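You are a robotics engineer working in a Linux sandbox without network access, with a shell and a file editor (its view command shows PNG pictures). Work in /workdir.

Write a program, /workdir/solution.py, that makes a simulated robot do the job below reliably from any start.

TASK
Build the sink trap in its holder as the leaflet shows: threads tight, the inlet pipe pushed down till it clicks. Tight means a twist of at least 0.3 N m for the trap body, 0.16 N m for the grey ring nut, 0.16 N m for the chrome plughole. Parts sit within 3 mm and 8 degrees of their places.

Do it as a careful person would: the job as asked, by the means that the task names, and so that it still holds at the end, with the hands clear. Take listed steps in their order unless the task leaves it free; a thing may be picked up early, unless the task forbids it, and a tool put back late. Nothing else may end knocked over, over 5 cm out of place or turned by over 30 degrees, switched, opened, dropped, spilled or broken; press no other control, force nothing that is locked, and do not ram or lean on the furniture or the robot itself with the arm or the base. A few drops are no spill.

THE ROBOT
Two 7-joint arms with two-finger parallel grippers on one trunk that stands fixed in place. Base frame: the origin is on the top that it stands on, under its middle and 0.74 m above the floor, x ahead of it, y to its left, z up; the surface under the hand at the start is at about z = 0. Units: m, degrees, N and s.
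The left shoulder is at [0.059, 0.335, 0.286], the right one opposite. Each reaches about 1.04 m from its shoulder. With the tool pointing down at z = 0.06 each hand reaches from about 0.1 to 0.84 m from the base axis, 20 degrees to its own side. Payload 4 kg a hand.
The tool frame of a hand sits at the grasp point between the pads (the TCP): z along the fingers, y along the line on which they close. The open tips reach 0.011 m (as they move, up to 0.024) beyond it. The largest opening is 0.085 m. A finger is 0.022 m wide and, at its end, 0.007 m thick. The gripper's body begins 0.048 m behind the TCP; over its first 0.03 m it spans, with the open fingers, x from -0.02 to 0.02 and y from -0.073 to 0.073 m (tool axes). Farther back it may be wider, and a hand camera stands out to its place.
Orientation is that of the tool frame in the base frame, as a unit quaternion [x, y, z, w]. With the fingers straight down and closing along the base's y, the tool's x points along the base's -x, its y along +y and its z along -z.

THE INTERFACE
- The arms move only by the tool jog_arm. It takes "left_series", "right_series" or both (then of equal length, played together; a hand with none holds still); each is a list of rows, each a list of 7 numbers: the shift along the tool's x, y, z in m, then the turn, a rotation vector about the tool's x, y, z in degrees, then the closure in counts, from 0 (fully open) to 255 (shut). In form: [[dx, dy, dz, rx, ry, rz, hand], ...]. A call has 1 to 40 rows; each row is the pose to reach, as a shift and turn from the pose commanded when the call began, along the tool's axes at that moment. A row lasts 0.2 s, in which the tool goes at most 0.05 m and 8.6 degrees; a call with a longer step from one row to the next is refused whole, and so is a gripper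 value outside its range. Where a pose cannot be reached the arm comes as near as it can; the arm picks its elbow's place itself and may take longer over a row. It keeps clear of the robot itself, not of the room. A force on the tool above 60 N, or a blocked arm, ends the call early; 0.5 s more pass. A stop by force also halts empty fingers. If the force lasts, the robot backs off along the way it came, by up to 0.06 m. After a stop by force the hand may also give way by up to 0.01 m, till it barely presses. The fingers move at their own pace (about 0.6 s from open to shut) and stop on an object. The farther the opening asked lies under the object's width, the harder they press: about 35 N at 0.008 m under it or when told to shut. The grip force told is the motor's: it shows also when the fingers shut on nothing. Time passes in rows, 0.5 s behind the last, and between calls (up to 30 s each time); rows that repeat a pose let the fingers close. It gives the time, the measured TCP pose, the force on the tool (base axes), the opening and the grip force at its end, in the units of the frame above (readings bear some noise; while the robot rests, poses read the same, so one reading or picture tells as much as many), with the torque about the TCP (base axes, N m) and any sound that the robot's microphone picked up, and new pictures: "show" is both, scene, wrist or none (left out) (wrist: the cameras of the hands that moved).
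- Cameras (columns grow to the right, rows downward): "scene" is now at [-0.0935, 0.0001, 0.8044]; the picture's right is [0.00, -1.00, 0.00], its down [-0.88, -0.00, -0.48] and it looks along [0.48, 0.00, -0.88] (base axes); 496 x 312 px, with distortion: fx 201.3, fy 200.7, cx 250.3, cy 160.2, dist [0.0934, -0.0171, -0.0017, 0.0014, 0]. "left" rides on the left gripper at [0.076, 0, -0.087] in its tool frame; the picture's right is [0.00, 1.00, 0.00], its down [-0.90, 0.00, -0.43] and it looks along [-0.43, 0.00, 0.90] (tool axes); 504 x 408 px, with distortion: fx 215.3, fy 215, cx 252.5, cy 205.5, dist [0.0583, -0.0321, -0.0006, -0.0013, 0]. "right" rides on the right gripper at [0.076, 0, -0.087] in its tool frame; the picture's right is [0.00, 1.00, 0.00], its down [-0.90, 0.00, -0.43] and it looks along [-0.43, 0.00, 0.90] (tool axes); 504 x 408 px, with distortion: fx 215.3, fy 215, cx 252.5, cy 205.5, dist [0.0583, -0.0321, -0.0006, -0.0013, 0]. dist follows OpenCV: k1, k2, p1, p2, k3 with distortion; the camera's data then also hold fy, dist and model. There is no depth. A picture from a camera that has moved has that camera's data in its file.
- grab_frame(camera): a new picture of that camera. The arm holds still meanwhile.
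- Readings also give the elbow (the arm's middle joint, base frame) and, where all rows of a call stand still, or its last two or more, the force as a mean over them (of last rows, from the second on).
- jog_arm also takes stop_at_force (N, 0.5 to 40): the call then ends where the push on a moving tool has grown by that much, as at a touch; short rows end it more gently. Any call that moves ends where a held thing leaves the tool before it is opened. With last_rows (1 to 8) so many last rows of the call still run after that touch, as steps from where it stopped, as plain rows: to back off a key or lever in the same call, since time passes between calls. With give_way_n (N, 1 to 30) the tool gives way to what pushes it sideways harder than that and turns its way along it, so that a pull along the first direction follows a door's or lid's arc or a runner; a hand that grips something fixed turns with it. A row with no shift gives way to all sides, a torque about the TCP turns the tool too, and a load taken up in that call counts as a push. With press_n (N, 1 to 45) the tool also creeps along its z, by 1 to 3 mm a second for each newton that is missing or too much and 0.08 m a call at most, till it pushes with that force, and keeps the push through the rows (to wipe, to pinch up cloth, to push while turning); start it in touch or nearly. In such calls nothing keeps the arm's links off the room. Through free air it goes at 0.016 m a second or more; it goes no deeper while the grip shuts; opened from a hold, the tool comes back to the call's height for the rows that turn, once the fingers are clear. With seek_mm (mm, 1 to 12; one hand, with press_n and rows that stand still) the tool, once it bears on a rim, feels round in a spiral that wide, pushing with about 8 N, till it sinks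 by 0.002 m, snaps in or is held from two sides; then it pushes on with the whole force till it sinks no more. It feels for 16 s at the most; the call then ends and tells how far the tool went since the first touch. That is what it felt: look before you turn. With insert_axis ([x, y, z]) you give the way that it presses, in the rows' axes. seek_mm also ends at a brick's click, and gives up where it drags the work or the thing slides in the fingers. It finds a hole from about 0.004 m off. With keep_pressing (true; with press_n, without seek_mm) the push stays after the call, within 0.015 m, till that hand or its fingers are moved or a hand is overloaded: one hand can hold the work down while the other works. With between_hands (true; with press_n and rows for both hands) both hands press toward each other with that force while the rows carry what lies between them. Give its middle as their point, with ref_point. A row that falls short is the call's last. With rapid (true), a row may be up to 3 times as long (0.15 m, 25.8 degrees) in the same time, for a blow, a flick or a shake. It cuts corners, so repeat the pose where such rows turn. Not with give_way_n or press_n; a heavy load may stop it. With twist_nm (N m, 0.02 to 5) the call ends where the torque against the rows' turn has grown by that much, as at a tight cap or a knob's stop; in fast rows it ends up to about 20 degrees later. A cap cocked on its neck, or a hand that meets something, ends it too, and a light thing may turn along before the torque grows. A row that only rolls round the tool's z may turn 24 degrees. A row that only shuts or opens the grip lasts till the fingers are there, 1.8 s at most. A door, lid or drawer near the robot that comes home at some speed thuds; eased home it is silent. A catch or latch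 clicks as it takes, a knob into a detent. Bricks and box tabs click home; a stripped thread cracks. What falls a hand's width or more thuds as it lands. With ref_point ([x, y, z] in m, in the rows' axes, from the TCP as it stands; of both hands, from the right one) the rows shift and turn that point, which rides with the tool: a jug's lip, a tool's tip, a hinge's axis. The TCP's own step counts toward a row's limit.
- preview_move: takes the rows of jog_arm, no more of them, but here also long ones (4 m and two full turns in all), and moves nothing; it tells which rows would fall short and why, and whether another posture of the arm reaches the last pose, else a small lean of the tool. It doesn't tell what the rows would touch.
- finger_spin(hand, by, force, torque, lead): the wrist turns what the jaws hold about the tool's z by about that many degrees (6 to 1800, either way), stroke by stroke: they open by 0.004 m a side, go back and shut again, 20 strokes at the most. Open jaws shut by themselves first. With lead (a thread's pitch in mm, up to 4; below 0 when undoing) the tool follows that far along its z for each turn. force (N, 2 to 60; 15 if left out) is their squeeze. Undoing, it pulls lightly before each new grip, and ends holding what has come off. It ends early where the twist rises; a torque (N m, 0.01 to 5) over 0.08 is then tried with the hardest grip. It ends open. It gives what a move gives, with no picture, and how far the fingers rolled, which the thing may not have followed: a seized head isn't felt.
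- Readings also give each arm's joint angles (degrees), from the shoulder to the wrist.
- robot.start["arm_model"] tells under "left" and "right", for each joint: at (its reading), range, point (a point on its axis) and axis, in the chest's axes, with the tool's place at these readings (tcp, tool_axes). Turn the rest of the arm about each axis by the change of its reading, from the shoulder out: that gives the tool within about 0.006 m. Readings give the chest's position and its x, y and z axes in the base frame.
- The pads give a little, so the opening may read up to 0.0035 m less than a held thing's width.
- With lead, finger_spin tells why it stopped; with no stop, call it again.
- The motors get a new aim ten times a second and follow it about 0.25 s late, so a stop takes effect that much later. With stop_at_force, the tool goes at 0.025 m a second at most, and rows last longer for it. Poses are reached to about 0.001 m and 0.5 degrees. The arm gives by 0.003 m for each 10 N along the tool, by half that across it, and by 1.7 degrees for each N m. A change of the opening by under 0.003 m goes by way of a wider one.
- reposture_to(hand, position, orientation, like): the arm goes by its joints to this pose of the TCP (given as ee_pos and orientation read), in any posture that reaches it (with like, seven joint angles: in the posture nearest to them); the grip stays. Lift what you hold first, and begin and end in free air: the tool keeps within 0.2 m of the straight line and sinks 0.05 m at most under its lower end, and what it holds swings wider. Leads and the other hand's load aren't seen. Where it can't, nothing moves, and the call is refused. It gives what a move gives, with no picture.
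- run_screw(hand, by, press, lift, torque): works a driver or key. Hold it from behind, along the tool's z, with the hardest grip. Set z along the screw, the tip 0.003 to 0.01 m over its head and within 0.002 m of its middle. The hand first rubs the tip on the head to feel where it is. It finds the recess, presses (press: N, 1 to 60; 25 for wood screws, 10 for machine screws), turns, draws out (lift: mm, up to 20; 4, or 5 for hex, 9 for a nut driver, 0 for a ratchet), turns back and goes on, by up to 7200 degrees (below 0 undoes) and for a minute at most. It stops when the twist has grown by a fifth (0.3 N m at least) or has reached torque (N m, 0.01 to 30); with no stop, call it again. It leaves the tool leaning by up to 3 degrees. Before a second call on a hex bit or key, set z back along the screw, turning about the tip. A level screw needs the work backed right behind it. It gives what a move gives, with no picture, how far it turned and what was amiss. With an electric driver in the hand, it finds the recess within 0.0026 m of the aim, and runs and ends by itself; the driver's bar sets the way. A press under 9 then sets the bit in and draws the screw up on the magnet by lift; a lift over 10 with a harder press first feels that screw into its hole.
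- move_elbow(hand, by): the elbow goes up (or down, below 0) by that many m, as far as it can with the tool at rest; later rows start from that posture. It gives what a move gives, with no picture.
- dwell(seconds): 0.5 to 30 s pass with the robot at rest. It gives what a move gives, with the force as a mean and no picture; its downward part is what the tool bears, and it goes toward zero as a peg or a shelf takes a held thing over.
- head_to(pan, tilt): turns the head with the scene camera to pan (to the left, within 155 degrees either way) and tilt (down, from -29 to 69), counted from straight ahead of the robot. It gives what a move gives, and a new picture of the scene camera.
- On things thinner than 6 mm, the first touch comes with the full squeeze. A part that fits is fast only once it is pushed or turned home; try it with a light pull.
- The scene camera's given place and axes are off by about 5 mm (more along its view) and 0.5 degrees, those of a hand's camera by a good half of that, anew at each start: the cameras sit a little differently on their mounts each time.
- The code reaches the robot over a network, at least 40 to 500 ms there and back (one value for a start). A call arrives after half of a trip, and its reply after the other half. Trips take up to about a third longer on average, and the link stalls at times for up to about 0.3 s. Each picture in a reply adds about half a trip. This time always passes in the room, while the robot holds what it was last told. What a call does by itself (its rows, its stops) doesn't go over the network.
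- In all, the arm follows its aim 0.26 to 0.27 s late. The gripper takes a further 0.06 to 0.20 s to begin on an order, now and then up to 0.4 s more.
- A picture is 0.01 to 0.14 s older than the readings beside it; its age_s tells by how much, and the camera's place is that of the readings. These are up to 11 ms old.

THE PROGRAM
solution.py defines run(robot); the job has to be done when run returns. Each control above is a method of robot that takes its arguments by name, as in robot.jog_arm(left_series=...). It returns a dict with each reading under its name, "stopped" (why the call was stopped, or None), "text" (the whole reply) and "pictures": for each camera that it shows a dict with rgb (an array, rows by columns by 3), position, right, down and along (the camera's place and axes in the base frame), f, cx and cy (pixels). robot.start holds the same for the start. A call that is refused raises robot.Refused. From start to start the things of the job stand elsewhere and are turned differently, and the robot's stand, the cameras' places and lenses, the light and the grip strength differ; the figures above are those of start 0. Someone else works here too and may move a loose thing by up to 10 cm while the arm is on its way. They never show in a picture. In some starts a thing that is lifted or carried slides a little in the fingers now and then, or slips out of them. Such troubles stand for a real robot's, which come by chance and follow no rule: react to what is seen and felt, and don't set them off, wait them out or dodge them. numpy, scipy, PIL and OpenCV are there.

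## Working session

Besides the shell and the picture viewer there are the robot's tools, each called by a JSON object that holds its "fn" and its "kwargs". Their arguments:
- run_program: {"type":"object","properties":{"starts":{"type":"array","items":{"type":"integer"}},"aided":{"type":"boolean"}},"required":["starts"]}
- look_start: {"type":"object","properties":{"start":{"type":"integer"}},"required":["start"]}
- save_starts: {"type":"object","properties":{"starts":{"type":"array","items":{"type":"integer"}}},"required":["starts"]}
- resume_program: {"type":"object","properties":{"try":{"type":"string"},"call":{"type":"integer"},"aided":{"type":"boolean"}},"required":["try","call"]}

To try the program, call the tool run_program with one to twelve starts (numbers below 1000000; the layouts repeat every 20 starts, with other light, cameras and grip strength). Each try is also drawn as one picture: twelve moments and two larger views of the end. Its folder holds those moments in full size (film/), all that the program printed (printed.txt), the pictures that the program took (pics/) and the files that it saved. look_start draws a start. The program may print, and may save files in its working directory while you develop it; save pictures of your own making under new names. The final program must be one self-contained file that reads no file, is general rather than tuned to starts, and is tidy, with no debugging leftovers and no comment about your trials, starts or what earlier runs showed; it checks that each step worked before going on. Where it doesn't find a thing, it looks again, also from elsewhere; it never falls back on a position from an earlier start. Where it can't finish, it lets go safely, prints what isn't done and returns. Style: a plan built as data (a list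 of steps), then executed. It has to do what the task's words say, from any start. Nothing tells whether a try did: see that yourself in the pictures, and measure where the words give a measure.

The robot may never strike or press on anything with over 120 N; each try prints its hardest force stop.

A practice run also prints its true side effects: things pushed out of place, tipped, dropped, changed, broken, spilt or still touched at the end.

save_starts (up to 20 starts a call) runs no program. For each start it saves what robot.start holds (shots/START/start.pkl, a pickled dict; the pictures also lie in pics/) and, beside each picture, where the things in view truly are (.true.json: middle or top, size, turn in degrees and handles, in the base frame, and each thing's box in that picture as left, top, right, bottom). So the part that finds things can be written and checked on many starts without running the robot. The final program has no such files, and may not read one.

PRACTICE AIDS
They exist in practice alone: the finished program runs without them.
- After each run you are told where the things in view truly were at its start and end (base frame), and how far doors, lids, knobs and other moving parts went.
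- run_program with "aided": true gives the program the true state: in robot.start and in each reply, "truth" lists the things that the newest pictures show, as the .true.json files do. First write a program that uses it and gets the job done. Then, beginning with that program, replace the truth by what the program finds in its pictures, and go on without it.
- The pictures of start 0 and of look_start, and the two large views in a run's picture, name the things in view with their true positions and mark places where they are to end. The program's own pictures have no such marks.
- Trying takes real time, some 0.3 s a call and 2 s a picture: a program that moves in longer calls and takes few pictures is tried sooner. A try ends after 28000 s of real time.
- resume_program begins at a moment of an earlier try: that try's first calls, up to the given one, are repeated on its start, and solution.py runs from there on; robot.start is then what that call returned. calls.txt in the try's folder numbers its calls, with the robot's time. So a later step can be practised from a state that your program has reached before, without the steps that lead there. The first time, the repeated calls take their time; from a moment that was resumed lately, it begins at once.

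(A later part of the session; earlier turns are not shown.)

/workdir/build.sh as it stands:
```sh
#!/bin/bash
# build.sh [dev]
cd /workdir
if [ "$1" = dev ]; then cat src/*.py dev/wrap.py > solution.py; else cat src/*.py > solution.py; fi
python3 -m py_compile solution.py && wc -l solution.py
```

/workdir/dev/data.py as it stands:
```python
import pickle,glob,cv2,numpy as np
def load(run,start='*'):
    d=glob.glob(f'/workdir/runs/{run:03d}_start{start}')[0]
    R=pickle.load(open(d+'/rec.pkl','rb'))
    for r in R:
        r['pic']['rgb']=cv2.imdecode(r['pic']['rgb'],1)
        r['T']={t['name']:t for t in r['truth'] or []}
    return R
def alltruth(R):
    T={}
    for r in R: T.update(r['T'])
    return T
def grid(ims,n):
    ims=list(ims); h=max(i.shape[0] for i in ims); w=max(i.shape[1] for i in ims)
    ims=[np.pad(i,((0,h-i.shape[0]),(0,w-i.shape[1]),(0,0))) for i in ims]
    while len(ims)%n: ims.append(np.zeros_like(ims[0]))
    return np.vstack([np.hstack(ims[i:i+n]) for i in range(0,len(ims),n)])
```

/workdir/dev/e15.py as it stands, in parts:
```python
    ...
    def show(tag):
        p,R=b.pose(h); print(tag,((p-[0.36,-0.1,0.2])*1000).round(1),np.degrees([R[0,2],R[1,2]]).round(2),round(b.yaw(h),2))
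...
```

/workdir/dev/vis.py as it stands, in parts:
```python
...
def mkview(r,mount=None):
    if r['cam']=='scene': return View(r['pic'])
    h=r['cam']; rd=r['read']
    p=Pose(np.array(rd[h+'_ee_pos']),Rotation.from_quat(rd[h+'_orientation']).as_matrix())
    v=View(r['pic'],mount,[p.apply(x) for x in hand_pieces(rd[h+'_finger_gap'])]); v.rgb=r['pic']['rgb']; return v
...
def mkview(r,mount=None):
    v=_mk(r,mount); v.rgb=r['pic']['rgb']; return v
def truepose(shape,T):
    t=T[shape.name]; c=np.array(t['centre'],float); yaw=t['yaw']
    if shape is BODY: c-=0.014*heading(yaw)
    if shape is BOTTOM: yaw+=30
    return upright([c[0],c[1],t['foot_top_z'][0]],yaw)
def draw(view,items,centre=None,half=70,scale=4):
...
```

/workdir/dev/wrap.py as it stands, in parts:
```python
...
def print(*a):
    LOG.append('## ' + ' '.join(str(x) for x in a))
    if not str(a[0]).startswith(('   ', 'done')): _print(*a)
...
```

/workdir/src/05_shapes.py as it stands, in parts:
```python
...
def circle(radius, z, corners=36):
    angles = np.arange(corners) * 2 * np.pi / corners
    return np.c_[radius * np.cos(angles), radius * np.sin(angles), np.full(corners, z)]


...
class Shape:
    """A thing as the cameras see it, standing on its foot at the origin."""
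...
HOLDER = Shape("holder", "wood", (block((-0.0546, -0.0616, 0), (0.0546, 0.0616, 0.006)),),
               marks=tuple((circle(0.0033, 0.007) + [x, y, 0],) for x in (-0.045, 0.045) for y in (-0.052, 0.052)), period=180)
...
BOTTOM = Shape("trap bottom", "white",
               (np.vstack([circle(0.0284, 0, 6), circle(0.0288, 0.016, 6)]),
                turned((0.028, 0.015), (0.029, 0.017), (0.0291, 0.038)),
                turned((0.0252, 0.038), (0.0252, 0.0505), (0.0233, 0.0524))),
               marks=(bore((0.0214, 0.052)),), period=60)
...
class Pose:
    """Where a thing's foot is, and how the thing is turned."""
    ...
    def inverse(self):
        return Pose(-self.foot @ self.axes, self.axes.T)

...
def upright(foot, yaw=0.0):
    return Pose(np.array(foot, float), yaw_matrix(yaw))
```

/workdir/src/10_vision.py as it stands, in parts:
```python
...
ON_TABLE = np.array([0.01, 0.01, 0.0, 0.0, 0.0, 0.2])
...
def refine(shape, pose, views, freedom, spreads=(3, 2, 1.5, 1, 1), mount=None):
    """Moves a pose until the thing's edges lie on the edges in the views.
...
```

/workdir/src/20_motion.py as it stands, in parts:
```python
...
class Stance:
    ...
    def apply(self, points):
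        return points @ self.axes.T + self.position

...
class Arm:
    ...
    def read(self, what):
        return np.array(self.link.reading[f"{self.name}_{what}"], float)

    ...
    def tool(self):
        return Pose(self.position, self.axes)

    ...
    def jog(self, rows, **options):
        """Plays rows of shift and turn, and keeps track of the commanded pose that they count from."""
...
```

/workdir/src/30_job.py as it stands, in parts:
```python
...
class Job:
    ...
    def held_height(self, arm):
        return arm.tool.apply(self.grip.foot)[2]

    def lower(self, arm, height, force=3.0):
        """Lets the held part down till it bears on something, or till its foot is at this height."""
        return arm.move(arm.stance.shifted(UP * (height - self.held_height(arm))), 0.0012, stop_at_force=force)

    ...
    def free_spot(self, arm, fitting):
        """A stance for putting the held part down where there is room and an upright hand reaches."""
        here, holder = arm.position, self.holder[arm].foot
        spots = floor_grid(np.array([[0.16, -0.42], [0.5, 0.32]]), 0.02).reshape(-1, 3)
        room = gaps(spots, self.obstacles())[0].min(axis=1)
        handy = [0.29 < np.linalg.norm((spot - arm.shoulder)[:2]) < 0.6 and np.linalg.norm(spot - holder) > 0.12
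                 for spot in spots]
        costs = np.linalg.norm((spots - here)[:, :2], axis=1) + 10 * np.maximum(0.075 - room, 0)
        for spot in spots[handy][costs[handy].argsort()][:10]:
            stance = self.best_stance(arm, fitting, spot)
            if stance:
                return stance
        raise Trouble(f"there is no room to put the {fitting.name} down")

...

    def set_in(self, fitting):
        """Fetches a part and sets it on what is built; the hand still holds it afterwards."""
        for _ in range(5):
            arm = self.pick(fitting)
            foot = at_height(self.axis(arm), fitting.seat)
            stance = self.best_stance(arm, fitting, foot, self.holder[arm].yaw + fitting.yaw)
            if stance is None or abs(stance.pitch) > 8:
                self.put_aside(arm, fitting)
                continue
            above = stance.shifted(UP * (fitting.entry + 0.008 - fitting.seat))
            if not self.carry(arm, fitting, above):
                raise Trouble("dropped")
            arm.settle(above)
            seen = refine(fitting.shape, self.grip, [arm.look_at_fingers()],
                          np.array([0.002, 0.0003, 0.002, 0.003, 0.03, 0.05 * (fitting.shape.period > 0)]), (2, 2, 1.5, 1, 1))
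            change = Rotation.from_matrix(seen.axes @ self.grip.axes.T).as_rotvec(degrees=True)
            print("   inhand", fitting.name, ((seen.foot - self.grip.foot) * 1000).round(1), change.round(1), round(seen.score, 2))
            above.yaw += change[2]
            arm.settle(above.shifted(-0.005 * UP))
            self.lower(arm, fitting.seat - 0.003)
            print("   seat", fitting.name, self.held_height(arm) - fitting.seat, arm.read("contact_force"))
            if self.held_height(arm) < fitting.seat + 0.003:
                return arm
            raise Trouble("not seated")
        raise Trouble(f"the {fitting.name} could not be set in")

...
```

```bash
cd /workdir/dev; cat > q1.py <<'E'
from vis import *
R=load(27,20)
print(R[-1]['holder'],R[-1]['grip'][0],R[-1]['mount'])
for i in (18,19,20,21):
    r=R[i]; v=mkview(r,r['mount']); tp=truepose(BOTTOM,r['T'])
    p=refine(BOTTOM,tp,[v],ON_TABLE,(2,1.5,1,1)); rd=r['read']; tool=Pose(np.array(rd['left_ee_pos']),Rotation.from_quat(rd['left_orientation']).as_matrix())
    print(i,tp.foot,p.foot.round(4),rd['left_ee_pos'],tool.inverse().apply(p.foot).round(4),tool.inverse().apply(np.array(r['pic']['position'])).round(4))
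    h=refine(HOLDER,upright(R[-1]['holder']['left'][0],0),[v],ON_TABLE,(2,1.5,1,1)); print('   holder',h.foot.round(4),h.yaw,h.score)
ims=[draw(mkview(R[i],R[i]['mount']),[(HOLDER,upright(*R[-1]['holder']['left']))],R[-1]['holder']['left'][0],130,3) for i in (14,21)]
cv2.imwrite('/workdir/pics/show.png',grid(ims,2))
E
python3 q1.py
```

```text
{'right': (array([ 0.36883418, -0.03027343,  0.        ]), 0.13824313917810116), 'left': (array([ 0.3684579 , -0.02978201,  0.        ]), 0.11983497301503121)} [-7.29529071e-05  1.10793837e-04  4.78999063e-02] [-0.00079217 -0.00553702 -0.00202892  0.00021728  0.00048351  0.00282118]
18 [0.401 0.115 0.   ] [0.4004 0.1148 0.    ] [0.4025, 0.1144, 0.0893] [-0.0017  0.0006  0.0893] [ 0.0762 -0.0001 -0.0866]
   holder [ 0.3682 -0.03    0.    ] 0.05230302549269914 0.7203390002250671
19 [0.401 0.115 0.   ] [0.4001 0.115  0.    ] [0.3999, 0.1152, 0.0488] [0.0002 0.0003 0.0488] [ 0.0761 -0.0002 -0.0864]
   holder [ 0.368  -0.0301  0.    ] 0.14575035495672303 0.8297872543334961
20 [0.401 0.115 0.   ] [0.4002 0.1151 0.    ] [0.4001, 0.1151, 0.0479] [-0.0001  0.0001  0.0479] [ 0.0763 -0.0001 -0.0865]
   holder [ 0.368 -0.03   0.   ] 0.08019484670737548 0.8494623899459839
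21 [ 0.369 -0.03   0.028] [ 0.3685 -0.0293  0.028 ] [0.3687, -0.0298, 0.0761] [-0.0007 -0.0002  0.0481] [ 0.076  -0.     -0.0866]
   holder [ 0.3679 -0.0296  0.    ] 0.11412930145066935 0.7668752670288086
```

View /workdir/pics/show.png

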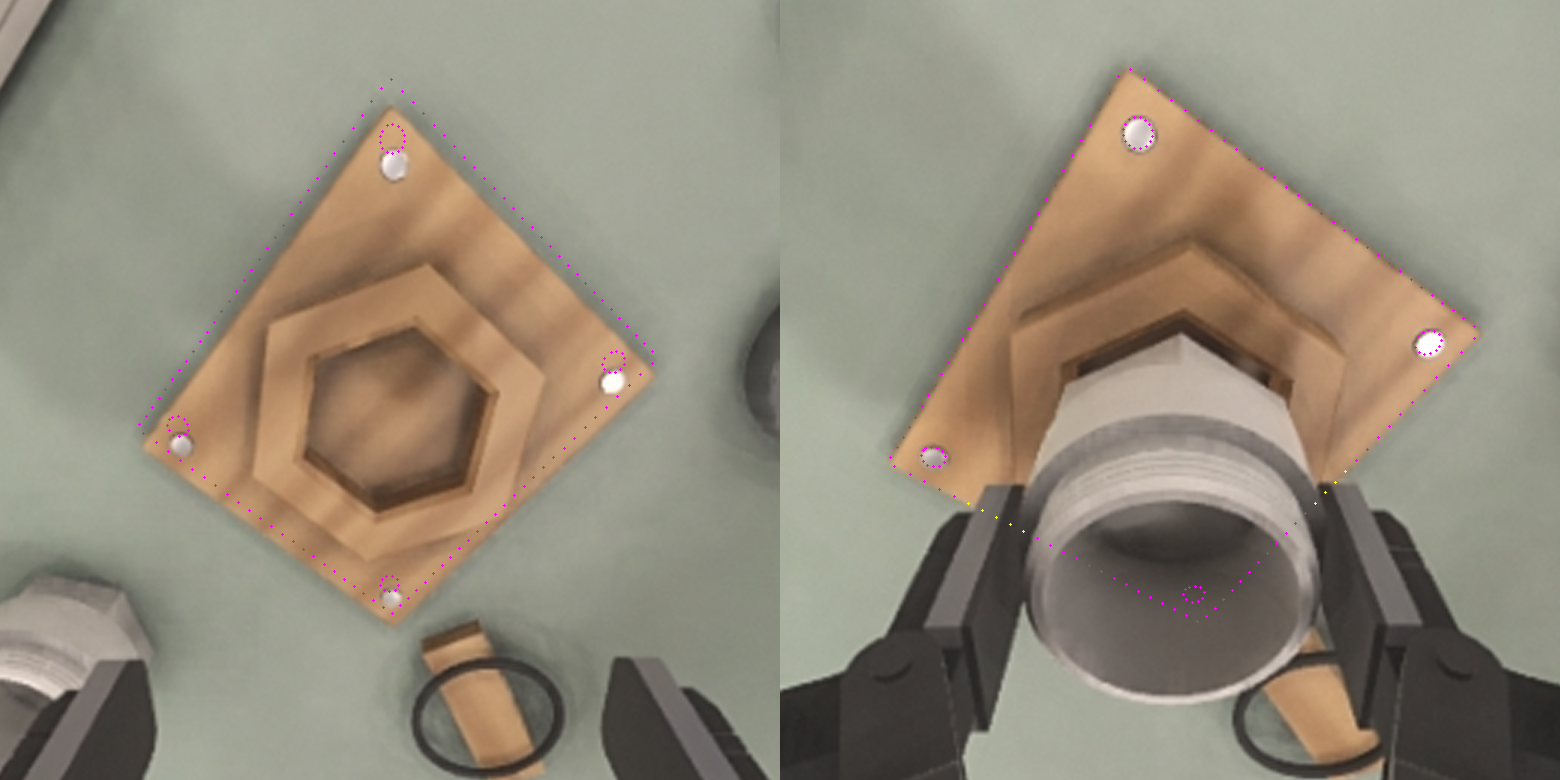

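```bash
cd /workdir/dev; cat > q2.py <<'E'
from vis import *
for run,s in ((27,20),(26,21),(26,22),(26,30)):
    R=load(run,s)
    for h in ('left','right'):
        last=[r for r in R if r['cam']==h][-1]
        rs=[r for r in R if r['cam']==h and 'measure_holder' in r['tag']]
        M=np.zeros(6); V=[mkview(r,M) for r in rs]
        H=refine(HOLDER,upright(*R[-1]['holder'][h]),V,ON_TABLE,(8,5,3,2,1.5,1,1),M)
        out=[]
        for rad,z in ((0.0473,0.02),(0.0315,0.02)):
            best=None
            for dr in np.arange(-0.002,0.0021,0.0005):
              for dz in (-0.002,-0.001,0):
                sh=Shape('hex','wood',(circle(rad+dr,z+dz,6),),period=60)
                p=refine(sh,H,V,ON_TABLE,(1.5,1,1))
                if best is None or p.score>best[0].score: best=(p,rad+dr,z+dz)
            out.append((((best[0].foot-H.foot)*1000).round(2)[:2],round(best[0].yaw-H.yaw,2),round(best[0].score,2),round(best[1],4),best[2]))
        print(s,h,H.foot.round(4),round(H.score,2),out)
E
python3 q2.py | sed 's/np.float64//g; s/array//g'
```

```text
20 left [ 0.3685 -0.0298  0.    ] 1.0 [(([0.04, 0.02]), -0.2, 0.96, (0.0458), 0.02), (([0.06, 0.1 ]), -0.11, 0.96, (0.03), 0.018000000000000002)]
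20 right [ 0.3688 -0.0303  0.    ] 1.0 [(([ 0.1, -0. ]), -0.15, 0.9, (0.0458), 0.02), (([-0.01,  0.03]), -0.09, 0.96, (0.03), 0.018000000000000002)]
21 left [ 0.3677 -0.0298  0.    ] 1.0 [(([ 0.04, -0.1 ]), -0.23, 0.91, (0.0458), 0.02), (([0.11, 0.02]), -0.36, 0.97, (0.03), 0.019)]
21 right [ 0.3682 -0.0292  0.    ] 1.0 [(([-0.07, -0.13]), -0.05, 0.93, (0.0463), 0.02), (([0.07, 0.1 ]), -0.05, 0.98, (0.03), 0.019)]
22 left [ 0.3676 -0.0297  0.    ] 0.99 [(([-0.01, -0.1 ]), -0.24, 0.9, (0.0458), 0.02), (([ 0.09, -0.04]), -0.15, 0.9, (0.03), 0.019)]
22 right [ 0.3684 -0.0297  0.    ] 0.99 [(([-0. , -0.1]), -0.3, 0.91, (0.0458), 0.02), (([ 0.05, -0.01]), -0.16, 0.93, (0.03), 0.018000000000000002)]
30 left [ 0.3678 -0.0795  0.    ] 1.0 [(([ 0.14, -0.09]), -0.28, 0.94, (0.0458), 0.02), (([ 0.18, -0.02]), -0.08, 0.96, (0.03), 0.02)]
30 right [ 0.3685 -0.0799  0.    ] 1.0 [(([ 0.08, -0.12]), -0.2, 0.94, (0.0458), 0.02), (([0.06, 0.04]), -0.01, 0.97, (0.0295), 0.019)]
```

```bash
cd /workdir; python3 - <<'E'
s=open('src/30_job.py').read()
s=s.replace('''            self.lower(arm, fitting.seat - 0.003)
            print("   seat", fitting.name, self.held_height(arm) - fitting.seat, arm.read("contact_force"))
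            if self.held_height(arm) < fitting.seat + 0.003:
                return arm
''','''            if self.seat(arm, fitting):
                return arm
''')
s=s.replace('''    def set_in(self''','''    def seat(self, arm, fitting):
        """Lets the held part down into its seat, pushing it past a chamfer or feeling for the way in if need be."""
        for force in (3, 8, None):
            if force:
                self.lower(arm, fitting.seat - 0.004, force)
            else:
                arm.jog(np.zeros((3, 6)), press_n=8, seek_mm=3)
            print("   seat", fitting.name, force, round(self.held_height(arm) - fitting.seat, 4), arm.read("contact_force"))
            if self.held_height(arm) < fitting.seat + 0.002:
                return True
        return False

    def set_in(self''')
open('src/30_job.py','w').write(s)
E
./build.sh dev
```

```text
1208 solution.py
```

{"fn": "run_program", "kwargs": {"starts": [20], "aided": true}}

```text
start 20: the program ran to its end; ended at 660 s after 392 calls; force stops 0; side effects: none; picture: runs/028_start20/film.png
truly, at the start (base frame, m): trap bottom middle [0.401, 0.115, 0.026], turned -4.0 degrees; black sealing ring middle [0.26, 0.038, 0.012], turned -116.0 degrees; red seal middle [0.243, 0.147, 0.006], turned -42.0 degrees; blue stopper middle [0.349, -0.192, 0.014], turned 151.0 degrees; trap body middle [0.488, 0.224, 0.036], turned -7.0 degrees; grey ring nut middle [0.272, -0.132, 0.009], turned -175.0 degrees; inlet pipe middle [0.179, -0.251, 0.036], turned 103.0 degrees; chrome plughole middle [0.268, -0.226, 0.014], turned -169.0 degrees; trap leaflet middle [0.593, -0.127, 0.133], turned -93.0 degrees; cross handle middle [0.368, 0.54, 0.142], turned -90.0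 degrees; brass tap head middle [0.368, 0.54, 0.111], turned -90.0 degrees; red scrap tray middle [0.298, 0.36, 0.009], turned -90.0 degrees; tap leaflet middle [0.631, 0.52, 0.133], turned -90.0 degrees; seal rest middle [0.26, 0.038, 0.005], turned -116.0 degrees
truly, at the end (base frame, m): trap bottom middle [0.368, -0.03, 0.032], turned -33.0 degrees; blue stopper middle [0.349, -0.192, 0.014], turned 151.0 degrees; trap body middle [0.368, -0.044, 0.085], turned -91.0 degrees; grey ring nut middle [0.368, -0.03, 0.123], turned -137.0 degrees; inlet pipe middle [0.16, -0.241, 0.036], turned 94.0 degrees; chrome plughole middle [0.268, -0.226, 0.014], turned -169.0 degrees; dark peg middle [0.258, -0.618, 0.065], turned -90.0 degrees; seal rest middle [0.26, 0.038, 0.005], turned -116.0 degrees; pale dowel middle [0.208, -0.618, 0.049], turned -90.0 degrees; pale dowel middle [0.258, -0.568, 0.049], turned -90.0 degrees; pale dowel middle [0.208, -0.568, 0.049], turned -90.0 degrees; pale dowel middle [0.158, -0.618, 0.049], turned -90.0 degrees; pale dowel middle [0.158, -0.568, 0.049], turned -90.0 degrees; dowel block middle [0.208, -0.593, 0.013], turned -90.0 degrees; rack foot middle [0.31, -0.685, 0.02], turned -90.0 degrees; trap leaflet middle [0.593, -0.127, 0.133], turned -93.0 degrees
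stopped because the inlet pipe could not be set in; not done: push in the inlet pipe till it clicks; screw in the chrome plughole; put in the blue stopper
```

```bash
cd /workdir; grep -h "^##" runs/028_start20/log.txt | cut -c1-170 | grep -v twist; grep -h "^##" runs/028_start20/log.txt | grep twist | awk '{printf "%s:%s ", $3,$4}'
```

```text
## done: find the holder and the parts
##    inhand trap bottom [ 0.3 -0.3 -0.3] [-0.   0.1 -0.6] 0.93
##    seat trap bottom 3 0.0003 [ 0.4 -0.2  0.8]
##    built trap bottom [0.0003 0.0004 0.0061] 0.3 1.3 0.97
## done: set the trap bottom into the holder
##    inhand black sealing ring [-0.5 -0.2 -0. ] [ 0.1 -0.1  0. ] 0.96
##    seat black sealing ring 3 0.0003 [-0.1  0.6  0.3]
##    built black sealing ring [ 0.0009 -0.0004  0.0443] 0.3 0.0 0.76
## done: lay the black ring over its thread
## done: make room for the outlet
##    inhand trap body [-0.3 -0.1 -0.4] [-0.  -0.   0.7] 0.77
##    seat trap body 3 0.0001 [-0.1 -0.4  0.3]
##    stroke 180 [ 0.3677 -0.0302  0.1296] [-2.4 -0.3  6.1] [0.04 0.15 0.04] None
##    stroke 360 [ 0.3687 -0.0296  0.1297] [-0.7 -0.6  5.1] [-0.03 -0.03  0.03] None
##    stroke 539 [ 0.3679 -0.0301  0.1284] [-2.3 -0.3  5.2] [0.05 0.1  0.06] None
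##    stroke 720 [ 0.3677 -0.0305  0.127 ] [-2.   2.4  4.8] [0.12 0.19 0.1 ] None
##    stroke 899 [ 0.3679 -0.0304  0.1259] [-4.1 -0.3  5.7] [0.16 0.27 0.05] None
##    stroke 1020 [ 0.3684 -0.0309  0.1261] [-1.8 -0.7  5.6] [-0.09  0.19  0.05] None
##    built trap body [-0.0002 -0.0001  0.0483] 0.1 -90.9 0.92
## done: screw on the trap body
##    inhand red seal [ 0.5 -0.3  0. ] [ 0.   0.1 -0. ] 0.95
##    seat red seal 3 -0.0004 [-1.3  0.4  0. ]
##    built red seal [0.0005 0.0004 0.1164] 1.0 -0.0 0.91
## done: lay in the red seal
##    inhand grey ring nut [-0.3 -0.3  0. ] [-0.   0.2  0. ] 0.95
##    seat grey ring nut 3 0.0003 [-0.2 -0.9  1.3]
##    stroke 180 [ 0.3691 -0.0305  0.1416] [-2.6  0.9  5.3] [0.06 0.11 0.05] None
##    stroke 360 [ 0.3687 -0.03    0.1408] [-3.3  0.3  6.7] [0.06 0.15 0.06] None
##    stroke 540 [ 0.3677 -0.0298  0.1392] [-3.  -0.6  5.9] [-0.03  0.09  0.01] None
##    stroke 720 [ 0.3675 -0.0304  0.1379] [-3.  -0.9  5.6] [0.11 0.27 0.02] None
##    stroke 900 [ 0.3677 -0.0302  0.136 ] [-3.6 -0.3  5.9] [0.02 0.2  0.04] None
##    stroke 1020 [ 0.3678 -0.0302  0.1367] [-0.1 -0.2  3.3] [-0.07  0.05  0.04] None
##    built grey ring nut [-0.0002  0.      0.1142] 0.4 0.0 0.94
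## done: screw on the grey ring nut
## stopped because the inlet pipe could not be set in; not done: push in the inlet pipe till it clicks; screw in the chrome plughole; put in the blue stopper
0.0:-0.01 6.0:0.02 12.0:0.03 18.0:0.06 24.0:0.09 30.0:0.08 36.0:0.05 42.0:0.1 44.5:0.16 47.0:0.3 49.5:0.28 52.0:0.38 54.5:0.41 57.0:0.47 59.5:0.52 0.0:0.01 6.0:0.05 12.0:0.03 18.0:0.02 24.0:0.01 30.0:0.03 36.0:0.05 42.0:0.1 44.5:0.13 47.0:0.14 49.5:0.15 52.0:0.16 54.5:0.22 57.0:0.26 59.5:0.29 62.0:0.3 64.5:0.28 67.0:0.4 
```

```bash
cd /workdir; grep -n "click" runs/028_start20/log.txt | cut -c1-230 | head -34
```

```text
377:310 click/set_in/pick/approach/travel/rise/move l t557.1 p[0.3681, -0.029, 0.3004] y80.1 z[ 0.1 -0.1] F[0.1, -0.8, 0.4] T[0.02, 0.0, 0.0] g0.0849/0.0 J[31, 26, -29, 78, 12, 79, 40] 
378:311 click/set_in/pick/approach/travel/move l t559.9 p[0.1854, -0.2534, 0.2989] y160.2 z[-14.1   5.2] F[-0.2, -0.7, 0.4] T[0.04, -0.03, 0.03] g0.0849/0.0 J[69, 53, -13, 26, -2, 109, -58] 
379:312 click/set_in/pick/approach/can_reach every row is in reach
380:313 click/set_in/pick/approach/move l t561.9 p[0.1857, -0.2523, 0.1173] y160.2 z[-14.2   5.1] F[0.5, 0.0, -0.2] T[0.07, -0.02, -0.03] g0.0693/0.1 J[66, 56, -13, 54, -2, 79, -54] 
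381:314 click/set_in/pick/approach/set_fingers l t562.7 p[0.1857, -0.2517, 0.1172] y160.1 z[-14.    5.1] F[0.4, -0.4, 0.2] T[0.01, 0.01, 0.0] g0.0693/0.1 J[67, 56, -13, 54, -2, 79, -54] 
382:315 click/set_in/pick/sight/look PIC 48
383:316 click/set_in/pick/settle/move l t563.8 p[0.1842, -0.2535, 0.1175] y160.1 z[-13.9   5.1] F[-0.8, -0.6, 0.3] T[-0.01, -0.03, -0.01] g0.0693/0.1 J[67, 56, -13, 54, -2, 79, -54] 
384:317 click/set_in/pick/settle/move l t564.6 p[0.1854, -0.2533, 0.1175] y159.6 z[-14.    5.2] F[0.4, -0.2, 0.2] T[0.01, -0.01, 0.02] g0.0693/0.1 J[67, 57, -13, 54, -2, 79, -54] 
385:318 click/set_in/pick/move l t566.9 p[0.1841, -0.2532, 0.0778] y159.5 z[-13.9   5.3] F[-0.3, 0.2, -0.6] T[0.01, -0.01, 0.03] g0.0693/0.0 J[67, 59, -12, 56, -1, 75, -53] 
386:319 click/set_in/pick/sight/look PIC 49
387:320 click/set_in/pick/settle/move l t567.9 p[0.1855, -0.2534, 0.0782] y160.2 z[-14.   5.] F[0.7, -0.5, -0.7] T[0.0, -0.02, 0.01] g0.0693/0.0 J[67, 59, -12, 56, -2, 74, -54] 
388:321 click/set_in/pick/set_fingers l t569.5 p[0.1853, -0.2536, 0.0785] y160.2 z[-14.   5.] F[-0.5, -0.2, 0.9] T[-0.02, 0.01, 0.02] g0.0478/35.6 J[67, 59, -12, 56, -2, 74, -54] 
389:322 click/set_in/pick/look PIC 50
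390:323 click/set_in/put_aside/carry l t571.9 p[0.1662, -0.2439, 0.0944] y150.0 z[-12.9   7.2] F[-0.5, -0.7, -0.3] T[-0.03, -0.01, 0.01] g0.0478/34.9 J[68, 57, -14, 57, 1, 77, -47] 
391:324 click/set_in/put_aside/lower/move l t575.9 p[0.1663, -0.2442, 0.0786] y150.0 z[-12.9   7.3] F[0.2, 0.3, 0.4] T[0.06, -0.04, -0.02] g0.0478/35.2 J[68, 58, -14, 58, 1, 75, -47] stopped in row 16 (left hand): the force on the
392:325 click/set_in/put_aside/release/set_fingers l t577.3 p[0.1663, -0.2442, 0.0785] y150.0 z[-12.9   7.3] F[0.0, -0.2, 0.2] T[0.02, 0.03, 0.0] g0.0631/0.0 J[68, 58, -14, 58, 1, 75, -47] 
393:326 click/set_in/pick/approach/travel/rise/move l t579.4 p[0.1655, -0.2451, 0.3005] y150.0 z[-12.7   7.3] F[0.1, 0.6, -0.7] T[0.04, -0.02, 0.01] g0.0631/0.1 J[71, 52, -14, 29, -1, 110, -50] 
394:327 click/set_in/pick/approach/travel/move l t580.3 p[0.1656, -0.2443, 0.3002] y150.0 z[-12.9   7.3] F[0.1, 0.4, -0.2] T[-0.02, 0.02, -0.01] g0.0631/0.1 J[71, 52, -14, 29, -1, 109, -50] 
395:328 click/set_in/pick/approach/can_reach every row is in reach
396:329 click/set_in/pick/approach/move l t582.2 p[0.1652, -0.244, 0.1151] y149.9 z[-12.9   7.6] F[1.0, 0.4, 1.0] T[-0.03, 0.02, 0.0] g0.0692/0.0 J[69, 56, -13, 55, 0, 80, -47] 
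397:330 click/set_in/pick/approach/set_fingers l t583.1 p[0.1648, -0.2442, 0.1153] y150.0 z[-12.9   7.6] F[-0.6, -0.7, -1.0] T[0.01, 0.01, -0.01] g0.0692/0.1 J[69, 56, -13, 55, 0, 80, -47] 
398:331 click/set_in/pick/sight/look PIC 51
399:332 click/set_in/pick/settle/move l t584.1 p[0.1649, -0.2433, 0.1153] y150.0 z[-12.9   7.6] F[0.0, 0.5, 0.5] T[0.0, 0.01, 0.02] g0.0692/0.0 J[69, 56, -13, 56, 0, 80, -47] 
400:333 click/set_in/pick/move l t586.3 p[0.1652, -0.241, 0.0788] y149.9 z[-12.9   7.6] F[0.5, -0.6, 0.6] T[0.04, 0.01, 0.03] g0.0692/0.1 J[68, 58, -13, 58, 0, 75, -46] 
401:334 click/set_in/pick/sight/look PIC 52
402:335 click/set_in/pick/settle/move l t587.4 p[0.1652, -0.2449, 0.0781] y150.0 z[-12.9   7.6] F[-1.2, 0.2, 0.7] T[0.03, -0.02, 0.01] g0.0692/0.1 J[69, 59, -13, 57, 0, 76, -47] 
403:336 click/set_in/pick/settle/move l t588.2 p[0.1653, -0.2448, 0.0782] y150.0 z[-12.9   7.6] F[-0.8, -0.1, -0.3] T[-0.04, -0.03, 0.01] g0.0692/0.1 J[69, 59, -13, 57, 0, 76, -47] 
404:337 click/set_in/pick/set_fingers l t589.8 p[0.1663, -0.245, 0.0783] y150.0 z[-12.9   7.6] F[-0.6, -0.4, -0.3] T[-0.03, -0.02, -0.01] g0.048/31.7 J[69, 59, -13, 57, 0, 76, -46] 
405:338 click/set_in/pick/look PIC 53
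406:339 click/set_in/put_aside/carry l t592.2 p[0.1667, -0.2441, 0.0924] y149.9 z[-12.9   7.6] F[0.1, 0.1, -0.5] T[0.02, 0.0, -0.02] g0.048/31.7 J[69, 58, -13, 56, 0, 77, -47] 
407:340 click/set_in/put_aside/lower/move l t595.9 p[0.1669, -0.2447, 0.0785] y149.9 z[-12.9   7.6] F[0.6, -0.3, 2.9] T[-0.04, -0.01, 0.0] g0.048/32.2 J[69, 59, -13, 57, 0, 76, -46] 
408:341 click/set_in/put_aside/release/set_fingers l t597.1 p[0.1669, -0.2443, 0.0771] y149.9 z[-12.9   7.6] F[-0.6, 0.1, -0.8] T[0.01, -0.01, -0.03] g0.0631/0.0 J[69, 59, -13, 57, 0, 75, -46] 
409:342 click/set_in/pick/approach/travel/rise/move l t599.2 p[0.1664, -0.2432, 0.2982] y150.0 z[-12.9   7.2] F[0.4, 0.8, -0.3] T[0.01, 0.0, 0.0] g0.0631/0.0 J[71, 51, -13, 31, -2, 108, -50] 
410:343 click/set_in/pick/approach/travel/move l t600.0 p[0.1652, -0.244, 0.2995] y150.0 z[-12.9   7.3] F[-0.8, 0.2, -0.3] T[0.01, -0.01, 0.04] g0.0631/0.0 J[71, 52, -13, 30, -2, 109, -50] 
```

```bash
cd /workdir; python3 - <<'E'
s=open('src/30_job.py').read()
s=s.replace('''        handy = [0.29 < np.linalg.norm((spot - arm.shoulder)[:2]) < 0.6 and np.linalg.norm(spot - holder) > 0.12
                 for spot in spots]
''','''        spans = np.array([np.linalg.norm((spots - each.shoulder)[:, :2], axis=1) for each in self.arms])
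        handy = (spans.min(axis=0) > 0.29) & (np.linalg.norm(spots - holder, axis=1) > 0.12)
''').replace("spots[handy][costs[handy].argsort()][:10]","spots[handy][costs[handy].argsort()][:40]")
open('src/30_job.py','w').write(s)
E
./build.sh dev
cat > dev/sum.sh <<'E'
#!/bin/bash
# sum.sh RUN : condensed log
for d in /workdir/runs/$1_start${2:-*}; do echo "== $(basename $d)"; grep -h "^##" $d/log.txt | grep -v -E "twist|stroke|done:" | cut -c4-150 | sed 's/^ *//; s/black sealing //; s/trap //; s/grey ring //; s/chrome //' | tr -s ' ' | paste -sd'|' ; grep -h -E "heard|left the|leaves|out of reach|blocked" $d/log.txt | sed -E 's/ t[0-9.]+ p.*J\[[^]]*\]//' | cut -c1-220; done
E
chmod +x dev/sum.sh
```

```text
1208 solution.py
```

{"fn": "run_program", "kwargs": {"starts": [20,21,22], "aided": true}}

```text
start 20: the program ran to its end; ended at 876 s after 488 calls; force stops 0; side effects: none; picture: runs/029_start20/film.png
truly, at the start (base frame, m): trap bottom middle [0.401, 0.115, 0.026], turned -4.0 degrees; black sealing ring middle [0.26, 0.038, 0.012], turned -116.0 degrees; red seal middle [0.243, 0.147, 0.006], turned -42.0 degrees; blue stopper middle [0.349, -0.192, 0.014], turned 151.0 degrees; trap body middle [0.488, 0.224, 0.036], turned -7.0 degrees; grey ring nut middle [0.272, -0.132, 0.009], turned -175.0 degrees; inlet pipe middle [0.179, -0.251, 0.036], turned 103.0 degrees; chrome plughole middle [0.268, -0.226, 0.014], turned -169.0 degrees; trap leaflet middle [0.593, -0.127, 0.133], turned -93.0 degrees; cross handle middle [0.368, 0.54, 0.142], turned -90.0 degrees; brass tap head middle [0.368, 0.54, 0.111], turned -90.0 degrees; red scrap tray middle [0.298, 0.36, 0.009], turned -90.0 degrees; tap leaflet middle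 [0.631, 0.52, 0.133], turned -90.0 degrees; seal rest middle [0.26, 0.038, 0.005], turned -116.0 degrees
truly, at the end (base frame, m): trap bottom middle [0.368, -0.03, 0.032], turned -30.0 degrees; black sealing ring middle [0.369, -0.03, 0.046], turned -141.0 degrees; blue stopper middle [0.369, -0.03, 0.176], turned 171.0 degrees; trap body middle [0.369, -0.045, 0.085], turned -86.0 degrees; grey ring nut middle [0.368, -0.03, 0.123], turned -132.0 degrees; inlet pipe middle [0.368, -0.03, 0.123], turned -39.0 degrees; chrome plughole middle [0.368, -0.03, 0.157], turned -165.0 degrees; cross handle middle [0.368, 0.54, 0.142], turned -90.0 degrees; brass tap head middle [0.368, 0.54, 0.111], turned -90.0 degrees; dark peg middle [0.258, -0.618, 0.065], turned -90.0 degrees; pale dowel middle [0.208, -0.618, 0.049], turned -90.0 degrees; pale dowel middle [0.258, -0.568, 0.049], turned -90.0 degrees; pale dowel middle [0.208, -0.568, 0.049], turned -90.0 degrees; pale dowel middle [0.158, -0.618, 0.049], turned -90.0 degrees; pale dowel middle [0.158, -0.568, 0.049], turned -90.0 degrees; dowel block middle [0.208, -0.593, 0.013], turned -90.0 degrees

start 21: the program ran to its end; ended at 130 s after 83 calls; force stops 0; side effects: trap cup is still touched; picture: runs/029_start21/film.png
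truly, at the start (base frame, m): trap bottom middle [0.351, 0.223, 0.026], turned -49.0 degrees; black sealing ring middle [0.265, 0.072, 0.012], turned -108.0 degrees; red seal middle [0.474, 0.116, 0.006], turned -98.0 degrees; blue stopper middle [0.248, -0.192, 0.014], turned -118.0 degrees; trap body middle [0.159, 0.05, 0.036], turned 106.0 degrees; grey ring nut middle [0.196, -0.072, 0.009], turned 122.0 degrees; inlet pipe middle [0.322, -0.177, 0.036], turned 168.0 degrees; chrome plughole middle [0.473, -0.135, 0.014], turned -149.0 degrees; trap leaflet middle [0.631, -0.05, 0.133], turned -91.0 degrees; cross handle middle [0.368, 0.54, 0.142], turned -90.0 degrees; red scrap tray middle [0.298, 0.36, 0.009], turned -90.0 degrees; brass tap head middle [0.368, 0.54, 0.111], turned -90.0 degrees; tap leaflet middle [0.631, 0.52, 0.133], turned -90.0 degrees; seal rest middle [0.265, 0.072, 0.005], turned -108.0 degrees
truly, at the end (base frame, m): trap bottom middle [0.378, 0.118, 0.027], turned -71.0 degrees; black sealing ring middle [0.265, 0.072, 0.012], turned -108.0 degrees; blue stopper middle [0.248, -0.192, 0.014], turned -118.0 degrees; trap body middle [0.159, 0.05, 0.036], turned 106.0 degrees; grey ring nut middle [0.196, -0.072, 0.009], turned 122.0 degrees; inlet pipe middle [0.322, -0.177, 0.036], turned 168.0 degrees; chrome plughole middle [0.473, -0.135, 0.014], turned -149.0 degrees; seal rest middle [0.265, 0.072, 0.005], turned -108.0 degrees; red scrap tray middle [0.298, 0.36, 0.009], turned -90.0 degrees; trap leaflet middle [0.631, -0.05, 0.133], turned -91.0 degrees; dark peg middle [0.258, -0.618, 0.065], turned -90.0 degrees; pale dowel middle [0.208, -0.618, 0.049], turned -90.0 degrees; pale dowel middle [0.258, -0.568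, 0.049], turned -90.0 degrees; pale dowel middle [0.208, -0.568, 0.049], turned -90.0 degrees; pale dowel middle [0.158, -0.618, 0.049], turned -90.0 degrees; pale dowel middle [0.158, -0.568, 0.049], turned -90.0 degrees
stopped because dropped; not done: set the trap bottom into the holder; lay the black ring over its thread; make room for the outlet; screw on the trap body; lay in the red seal; screw on the grey ring nut; push in the inlet pipe till it clicks; screw in the chrome plughole; put in the blue stopper

start 22: the program ran to its end; ended at 928 s after 428 calls; force stops 0; side effects: none; picture: runs/029_start22/film.png
truly, at the start (base frame, m): trap bottom middle [0.24, -0.005, 0.026], turned -61.0 degrees; black sealing ring middle [0.307, 0.116, 0.012], turned -113.0 degrees; red seal middle [0.251, 0.25, 0.006], turned 127.0 degrees; blue stopper middle [0.169, -0.222, 0.014], turned -20.0 degrees; trap body middle [0.462, 0.202, 0.036], turned 130.0 degrees; grey ring nut middle [0.437, 0.079, 0.009], turned -72.0 degrees; inlet pipe middle [0.421, -0.195, 0.036], turned 72.0 degrees; chrome plughole middle [0.306, -0.138, 0.014], turned 151.0 degrees; cross handle middle [0.368, 0.54, 0.142], turned -90.0 degrees; trap leaflet middle [0.631, -0.044, 0.133], turned -90.0 degrees; brass tap head middle [0.368, 0.54, 0.111], turned -90.0 degrees; red scrap tray middle [0.298, 0.36, 0.009], turned -90.0 degrees; tap leaflet middle [0.631, 0.52, 0.133], turned -90.0 degrees; seal rest middle [0.307, 0.116, 0.005], turned -113.0 degrees
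truly, at the end (base frame, m): trap bottom middle [0.368, -0.03, 0.032], turned -33.0 degrees; black sealing ring middle [0.368, -0.03, 0.046], turned -136.0 degrees; blue stopper middle [0.169, -0.222, 0.014], turned -20.0 degrees; trap body middle [0.366, -0.044, 0.085], turned -96.0 degrees; grey ring nut middle [0.368, -0.03, 0.123], turned -33.0 degrees; inlet pipe middle [0.367, -0.03, 0.123], turned 103.0 degrees; chrome plughole middle [0.367, -0.03, 0.158], turned -95.0 degrees; seal rest middle [0.307, 0.117, 0.005], turned -113.0 degrees; trap leaflet middle [0.631, -0.044, 0.133], turned -90.0 degrees; red scrap tray middle [0.298, 0.36, 0.009], turned -90.0 degrees
stopped because the hand cannot get at the pipe; not done: screw in the chrome plughole; put in the blue stopper
```

```bash
cd /workdir; dev/sum.sh 029
```

```text
== 029_start20
inhand bottom [ 0.5 -0.1 -0.5] [-0. 0.2 -0.2] 0.93|seat bottom 3 0.0108 [-0.6 -0.2 -0.8]|seat bottom 8 0.0001 [-1.1 1.4 7.1]|built bottom [ 0.0003 -0.0005 0.0065] 0.2 2.8 0.95|inhand ring [-0. 0.2 0.2] [-0.1 -0.1 -0. ] 0.97|seat ring 3 0.0006 [-0.2 -0.3 0. ]|built ring [-0.0008 -0.0005 0.0453] 1.5 0.0 0.74|inhand body [-0.8 0. 0.2] [0. 0.4 1. ] 0.78|seat body 3 0.0002 [-0.2 -0.7 -0.3]|built body [-0.0001 -0.0002 0.0485] 0.2 -89.1 0.94|inhand red seal [ 0.6 0.1 -1. ] [ 0. -0.2 0. ] 0.98|seat red seal 3 -0.001 [ 0.7 -0.1 0.4]|built red seal [0.0005 0.0003 0.1161] 0.7 -0.0 0.92|inhand nut [ 0.4 -0.3 0.1] [-0. 0.2 -0. ] 0.96|seat nut 3 0.0003 [-0.3 -0.1 -0.2]|built nut [-1.000e-04 2.000e-04 1.142e-01] 0.5 -0.0 0.95|inhand inlet pipe [ 0.2 -0.2 0. ] [-0.1 -0.4 0. ] 0.86|seat inlet pipe 3 0.0011 [-0.4 -1. 1.1]|click ['snap'] 0.08670396902134546|built inlet pipe [0.001 0.0009 0.0871] 1.4 -0.0 0.82|inhand plughole [-0.1 -0.2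 0.1] [-0. -0.5 0. ] 0.81|seat plughole 3 0.0005 [ 0. -0.1 0.4]|built plughole [ 0.0003 -0.0004 0.1439] 1.4 0.0 0.71|inhand blue stopper [-0.5 -0. 0.4] [-0. 0. 0.] 0.91|seat blue stopper 3 0.0 [-0.6 -0.5 1.5]|built blue stopper [ 0.0008 -0.0005 0.1612] 0.4 -0.0 1.0
339 click l heard: snap
382 screw_into_pipe/run_down/turn l heard: pop
411 screw_into_pipe/hold_pipe/set_fingers l heard: snap
== 029_start21

83 lay/set_in/carry l stopped in row 13 (left hand): the held thing left the tool; the commanded pose is now the measured one
== 029_start22
inhand bottom [ 0.3 -0.1 -0.3] [-0. -0.2 0.1] 0.92|seat bottom 3 0.0003 [ 0.3 0. -0.3]|built bottom [-0. -0.0004 0.0065] 0.2 0.5 0.96|inhand ring [ 0.4 0.1 -0.7] [ 0.1 -0.1 -0. ] 0.98|seat ring 3 0.0116 [-0.2 0. 0.5]|seat ring 8 0.0002 [-0.1 1.1 8. ]|built ring [ 0.0007 -0.0006 0.0454] 1.9 -0.0 0.77|inhand body [-0.1 -0.7 -0.2] [-0.2 0.2 -0.6] 0.77|seat body 3 0.0002 [0. 0. 0.6]|built body [-0.0005 0.0001 0.0485] 0.7 -94.7 0.91|inhand red seal [ 1.4 -0.1 -1.3] [ 0. -0.3 0. ] 0.98|seat red seal 3 -0.0013 [-0.2 -1.4 0.1]|built red seal [0.0004 0.0005 0.1165] 0.2 0.0 0.95|inhand nut [ 0.1 -0.1 0.1] [-0. 0.1 0. ] 0.84|seat nut 3 0.0001 [-0.8 -1.1 0.6]|built nut [-0.000e+00 1.000e-04 1.143e-01] 0.5 0.0 0.94|inhand inlet pipe [ 0.1 -0. -0.4] [ 0. -0.3 0. ] 0.86|seat inlet pipe 3 0.0011 [0. 0.5 1.3]|click ['snap'] 0.08670154631197294|built inlet pipe [-0.0004 -0.0005 0.0868] 0.8 -0.0 0.88|inhand plughole [-0.8 -0.1 -0.3] [-0. -0.7 0. ] 0.77|seat plughole 3 0.0006 [1. 0.6 0.1]
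354 click r heard: snap
424 screw_into_pipe/hold_pipe/move l stops so far: 1 / stopped in row 5 (left hand): the arm was blocked (hand on the other arm); the commanded pose is now the measured one
425 screw_into_pipe/hold_pipe/settle/move l heard: pop / stops so far: 2 / stopped in row 4 (left hand): the arm was blocked (hand on the other arm); the commanded pose is now the measured one
```

```bash
cd /workdir; grep -A34 "^380 " runs/029_start20/log.txt | grep -v "^##" | cut -c1-215 | grep -E "turn|hold|tighten" | head -30; echo; tail -n 4 runs/029_start21/log.txt | cut -c1-250; echo; tail -n 12 runs/029_start22/log.txt | cut -c1-220; ls -la --time-style=full-iso runs/029_start2*/log.txt runs/028*/log.txt solution.py
```

```text
382 screw_into_pipe/run_down/turn l t688.1 p[0.3682, -0.0303, 0.1812] y40.5 z[-0.3 -0.1] F[-1.5, -1.4, 5.5] T[0.06, 0.14, 0.0] g0.0588/39.4 J[26, 35, -38, 91, 23, 62, 70] heard: pop
387 screw_into_pipe/run_down/turn l t703.0 p[0.3681, -0.0299, 0.1808] y40.2 z[0.2 0.2] F[-0.8, 0.4, 4.5] T[0.02, -0.08, 0.02] g0.0588/40.4 J[26, 35, -38, 91, 24, 62, 70] 
392 screw_into_pipe/run_down/turn l t718.0 p[0.368, -0.0305, 0.1799] y40.5 z[0.2 0.2] F[0.5, -0.4, 4.3] T[0.02, 0.05, 0.03] g0.0588/39.6 J[26, 35, -38, 91, 24, 62, 70] 
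397 screw_into_pipe/run_down/turn l t727.9 p[0.3683, -0.0303, 0.1791] y-160.3 z[-0.2  0.2] F[-0.4, 0.8, 5.8] T[0.1, 0.11, 0.05] g0.059/40.2 J[51, 29, 2, 92, -1, 59, -68] 
407 screw_into_pipe/hold_pipe/travel/move l t753.0 p[0.3673, 0.057, 0.2976] y-90.5 z[ -0.6 -51.8] F[-4.9, 8.8, 1.2] T[0.11, 0.08, -0.21] g0.0732/5.3 J[-8, 18, -8, 127, -72, 68, -39] 
408 screw_into_pipe/hold_pipe/move l t755.2 p[0.369, 0.0526, 0.1479] y-89.9 z[  0.1 -57.3] F[0.8, -0.1, 0.0] T[-0.01, 0.03, 0.0] g0.0699/0.2 J[-21, 67, -19, 128, -81, 68, 10] 
409 screw_into_pipe/hold_pipe/settle/move l t756.0 p[0.3686, 0.0559, 0.146] y-89.9 z[  0.1 -57.3] F[0.5, -0.6, 0.1] T[-0.01, -0.01, -0.01] g0.0699/0.1 J[-21, 68, -18, 128, -80, 68, 11] 
410 screw_into_pipe/hold_pipe/move l t759.9 p[0.3677, -0.0239, 0.1458] y-90.0 z[ -0.  -57.3] F[-0.3, 0.1, -0.2] T[0.02, 0.02, -0.01] g0.0699/0.0 J[-11, 70, -25, 127, -95, 65, 16] 

81 lay/set_in/pick/set_fingers l t126.4 p[0.3497, 0.2229, 0.0476] y160.0 z[0.  0.1] F[-0.2, 0.0, 2.0] T[0.0, -0.01, -0.02] g0.0574/35.1 J[26, 29, 8, 132, -10, 20, 10] 
82 lay/set_in/pick/look PIC 20
83 lay/set_in/carry l t129.7 p[0.3782, 0.1171, 0.0682] y141.9 z[-0.  -0.1] F[0.2, 0.6, -0.7] T[-0.04, 0.01, -0.01] g0.0489/3.0 J[37, 31, 4, 117, -5, 32, 9] stopped in row 13 (left hand): the held thing left the tool; the commanded pose is now the mea
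## stopped because dropped; not done: set the trap bottom into the holder; lay the black ring over its thread; make room for the outlet; screw on the trap body; lay in the red seal; screw on the grey ring nut; push in the inlet pipe till it clicks; s

418 screw_into_pipe/use/park l t902.0 p[0.2499, 0.6197, 0.3597] y149.7 z[ 0.2 -0.1] F[0.5, 0.9, 0.0] T[-0.03, 0.0, 0.01] g0.0724/0.0 J[-55, 5, 3, 92, 0, 84, 88] 
419 screw_into_pipe/travel/move r t907.5 p[0.3864, -0.0576, 0.302] y-73.2 z[0.2 0. ] F[0.1, -0.3, 0.2] T[0.01, 0.0, 0.02] g0.0852/0.0 J[16, 20, -34, 87, 11, 77, 56] 
420 screw_into_pipe/travel/move r t908.5 p[0.3689, -0.03, 0.3009] y-69.9 z[ 0.1 -0.3] F[-0.6, -0.3, 0.1] T[-0.03, 0.0, -0.01] g0.0852/0.0 J[20, 21, -35, 86, 12, 77, 54] 
421 screw_into_pipe/set_fingers r t910.0 p[0.3692, -0.0302, 0.3008] y-69.9 z[-0.  -0.3] F[-0.3, 0.0, 0.1] T[0.03, 0.02, 0.01] g0.0724/0.1 J[20, 21, -35, 86, 12, 77, 54] 
422 screw_into_pipe/move r t911.8 p[0.3682, -0.0293, 0.1797] y-70.0 z[-0.2 -0. ] F[-0.1, 0.6, 0.9] T[0.01, -0.02, 0.0] g0.0724/0.0 J[22, 28, -32, 100, 18, 57, 50] 
423 screw_into_pipe/hold_pipe/travel/move l t917.0 p[0.3695, 0.0584, 0.3007] y-90.0 z[ -0.2 -52. ] F[-1.6, 4.5, 3.3] T[0.1, 0.14, -0.14] g0.0727/2.5 J[-7, 18, -7, 127, -73, 69, -39] 
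424 screw_into_pipe/hold_pipe/move l t918.9 p[0.3581, 0.047, 0.2638] y-91.1 z[ -1.  -57.2] F[-1.7, 0.1, 6.6] T[0.46, 0.05, 0.14] g0.0744/0.8 J[-22, 51, -22, 133, -82, 75, -3] stops so far: 1 / stopped in row 5 (left hand
425 screw_into_pipe/hold_pipe/settle/move l t920.8 p[0.3725, 0.06, 0.23] y-90.0 z[  0.3 -56.3] F[1.6, 0.9, 3.3] T[0.31, 0.0, -0.03] g0.0709/0.0 J[-20, 65, -18, 128, -79, 83, 7] heard: pop / stops so far: 2 / stopped in r
426 screw_into_pipe/hold_pipe/settle/move l t922.3 p[0.367, 0.0556, 0.1449] y-89.9 z[  0.1 -57.3] F[-0.1, -0.7, 0.7] T[0.02, 0.02, -0.01] g0.0704/0.2 J[-17, 67, -13, 128, -82, 74, 13] stops so far: 2
427 screw_into_pipe/hold_pipe/settle/move l t923.4 p[0.3677, 0.0544, 0.1463] y-89.8 z[  0.2 -57.3] F[0.2, -0.2, -0.1] T[0.0, 0.03, -0.02] g0.0704/0.1 J[-17, 66, -13, 128, -82, 74, 12] stops so far: 2
428 screw_into_pipe/hold_pipe/move l t927.6 p[0.3687, -0.0144, 0.1458] y-89.8 z[  0.2 -57.3] F[-0.6, 0.5, -0.8] T[0.0, 0.0, 0.02] g0.0704/0.4 J[-8, 68, -18, 128, -94, 71, 15] stops so far: 2 / stopped in row 9 (left hand
## stopped because the hand cannot get at the pipe; not done: screw in the chrome plughole; put in the blue stopper
-rw-r--r-- 1 agent agent 62042 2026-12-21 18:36:30.337568476 +0000 runs/028_start20/log.txt
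-rw-r--r-- 1 agent agent 79614 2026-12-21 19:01:50.692934152 +0000 runs/029_start20/log.txt
-rw-r--r-- 1 agent agent 11552 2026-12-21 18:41:06.335050290 +0000 runs/029_start21/log.txt
-rw-r--r-- 1 agent agent 69256 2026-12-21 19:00:53.913425174 +0000 runs/029_start22/log.txt
-rw-r--r-- 1 agent agent 57257 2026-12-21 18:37:54.603379575 +0000 solution.py
```

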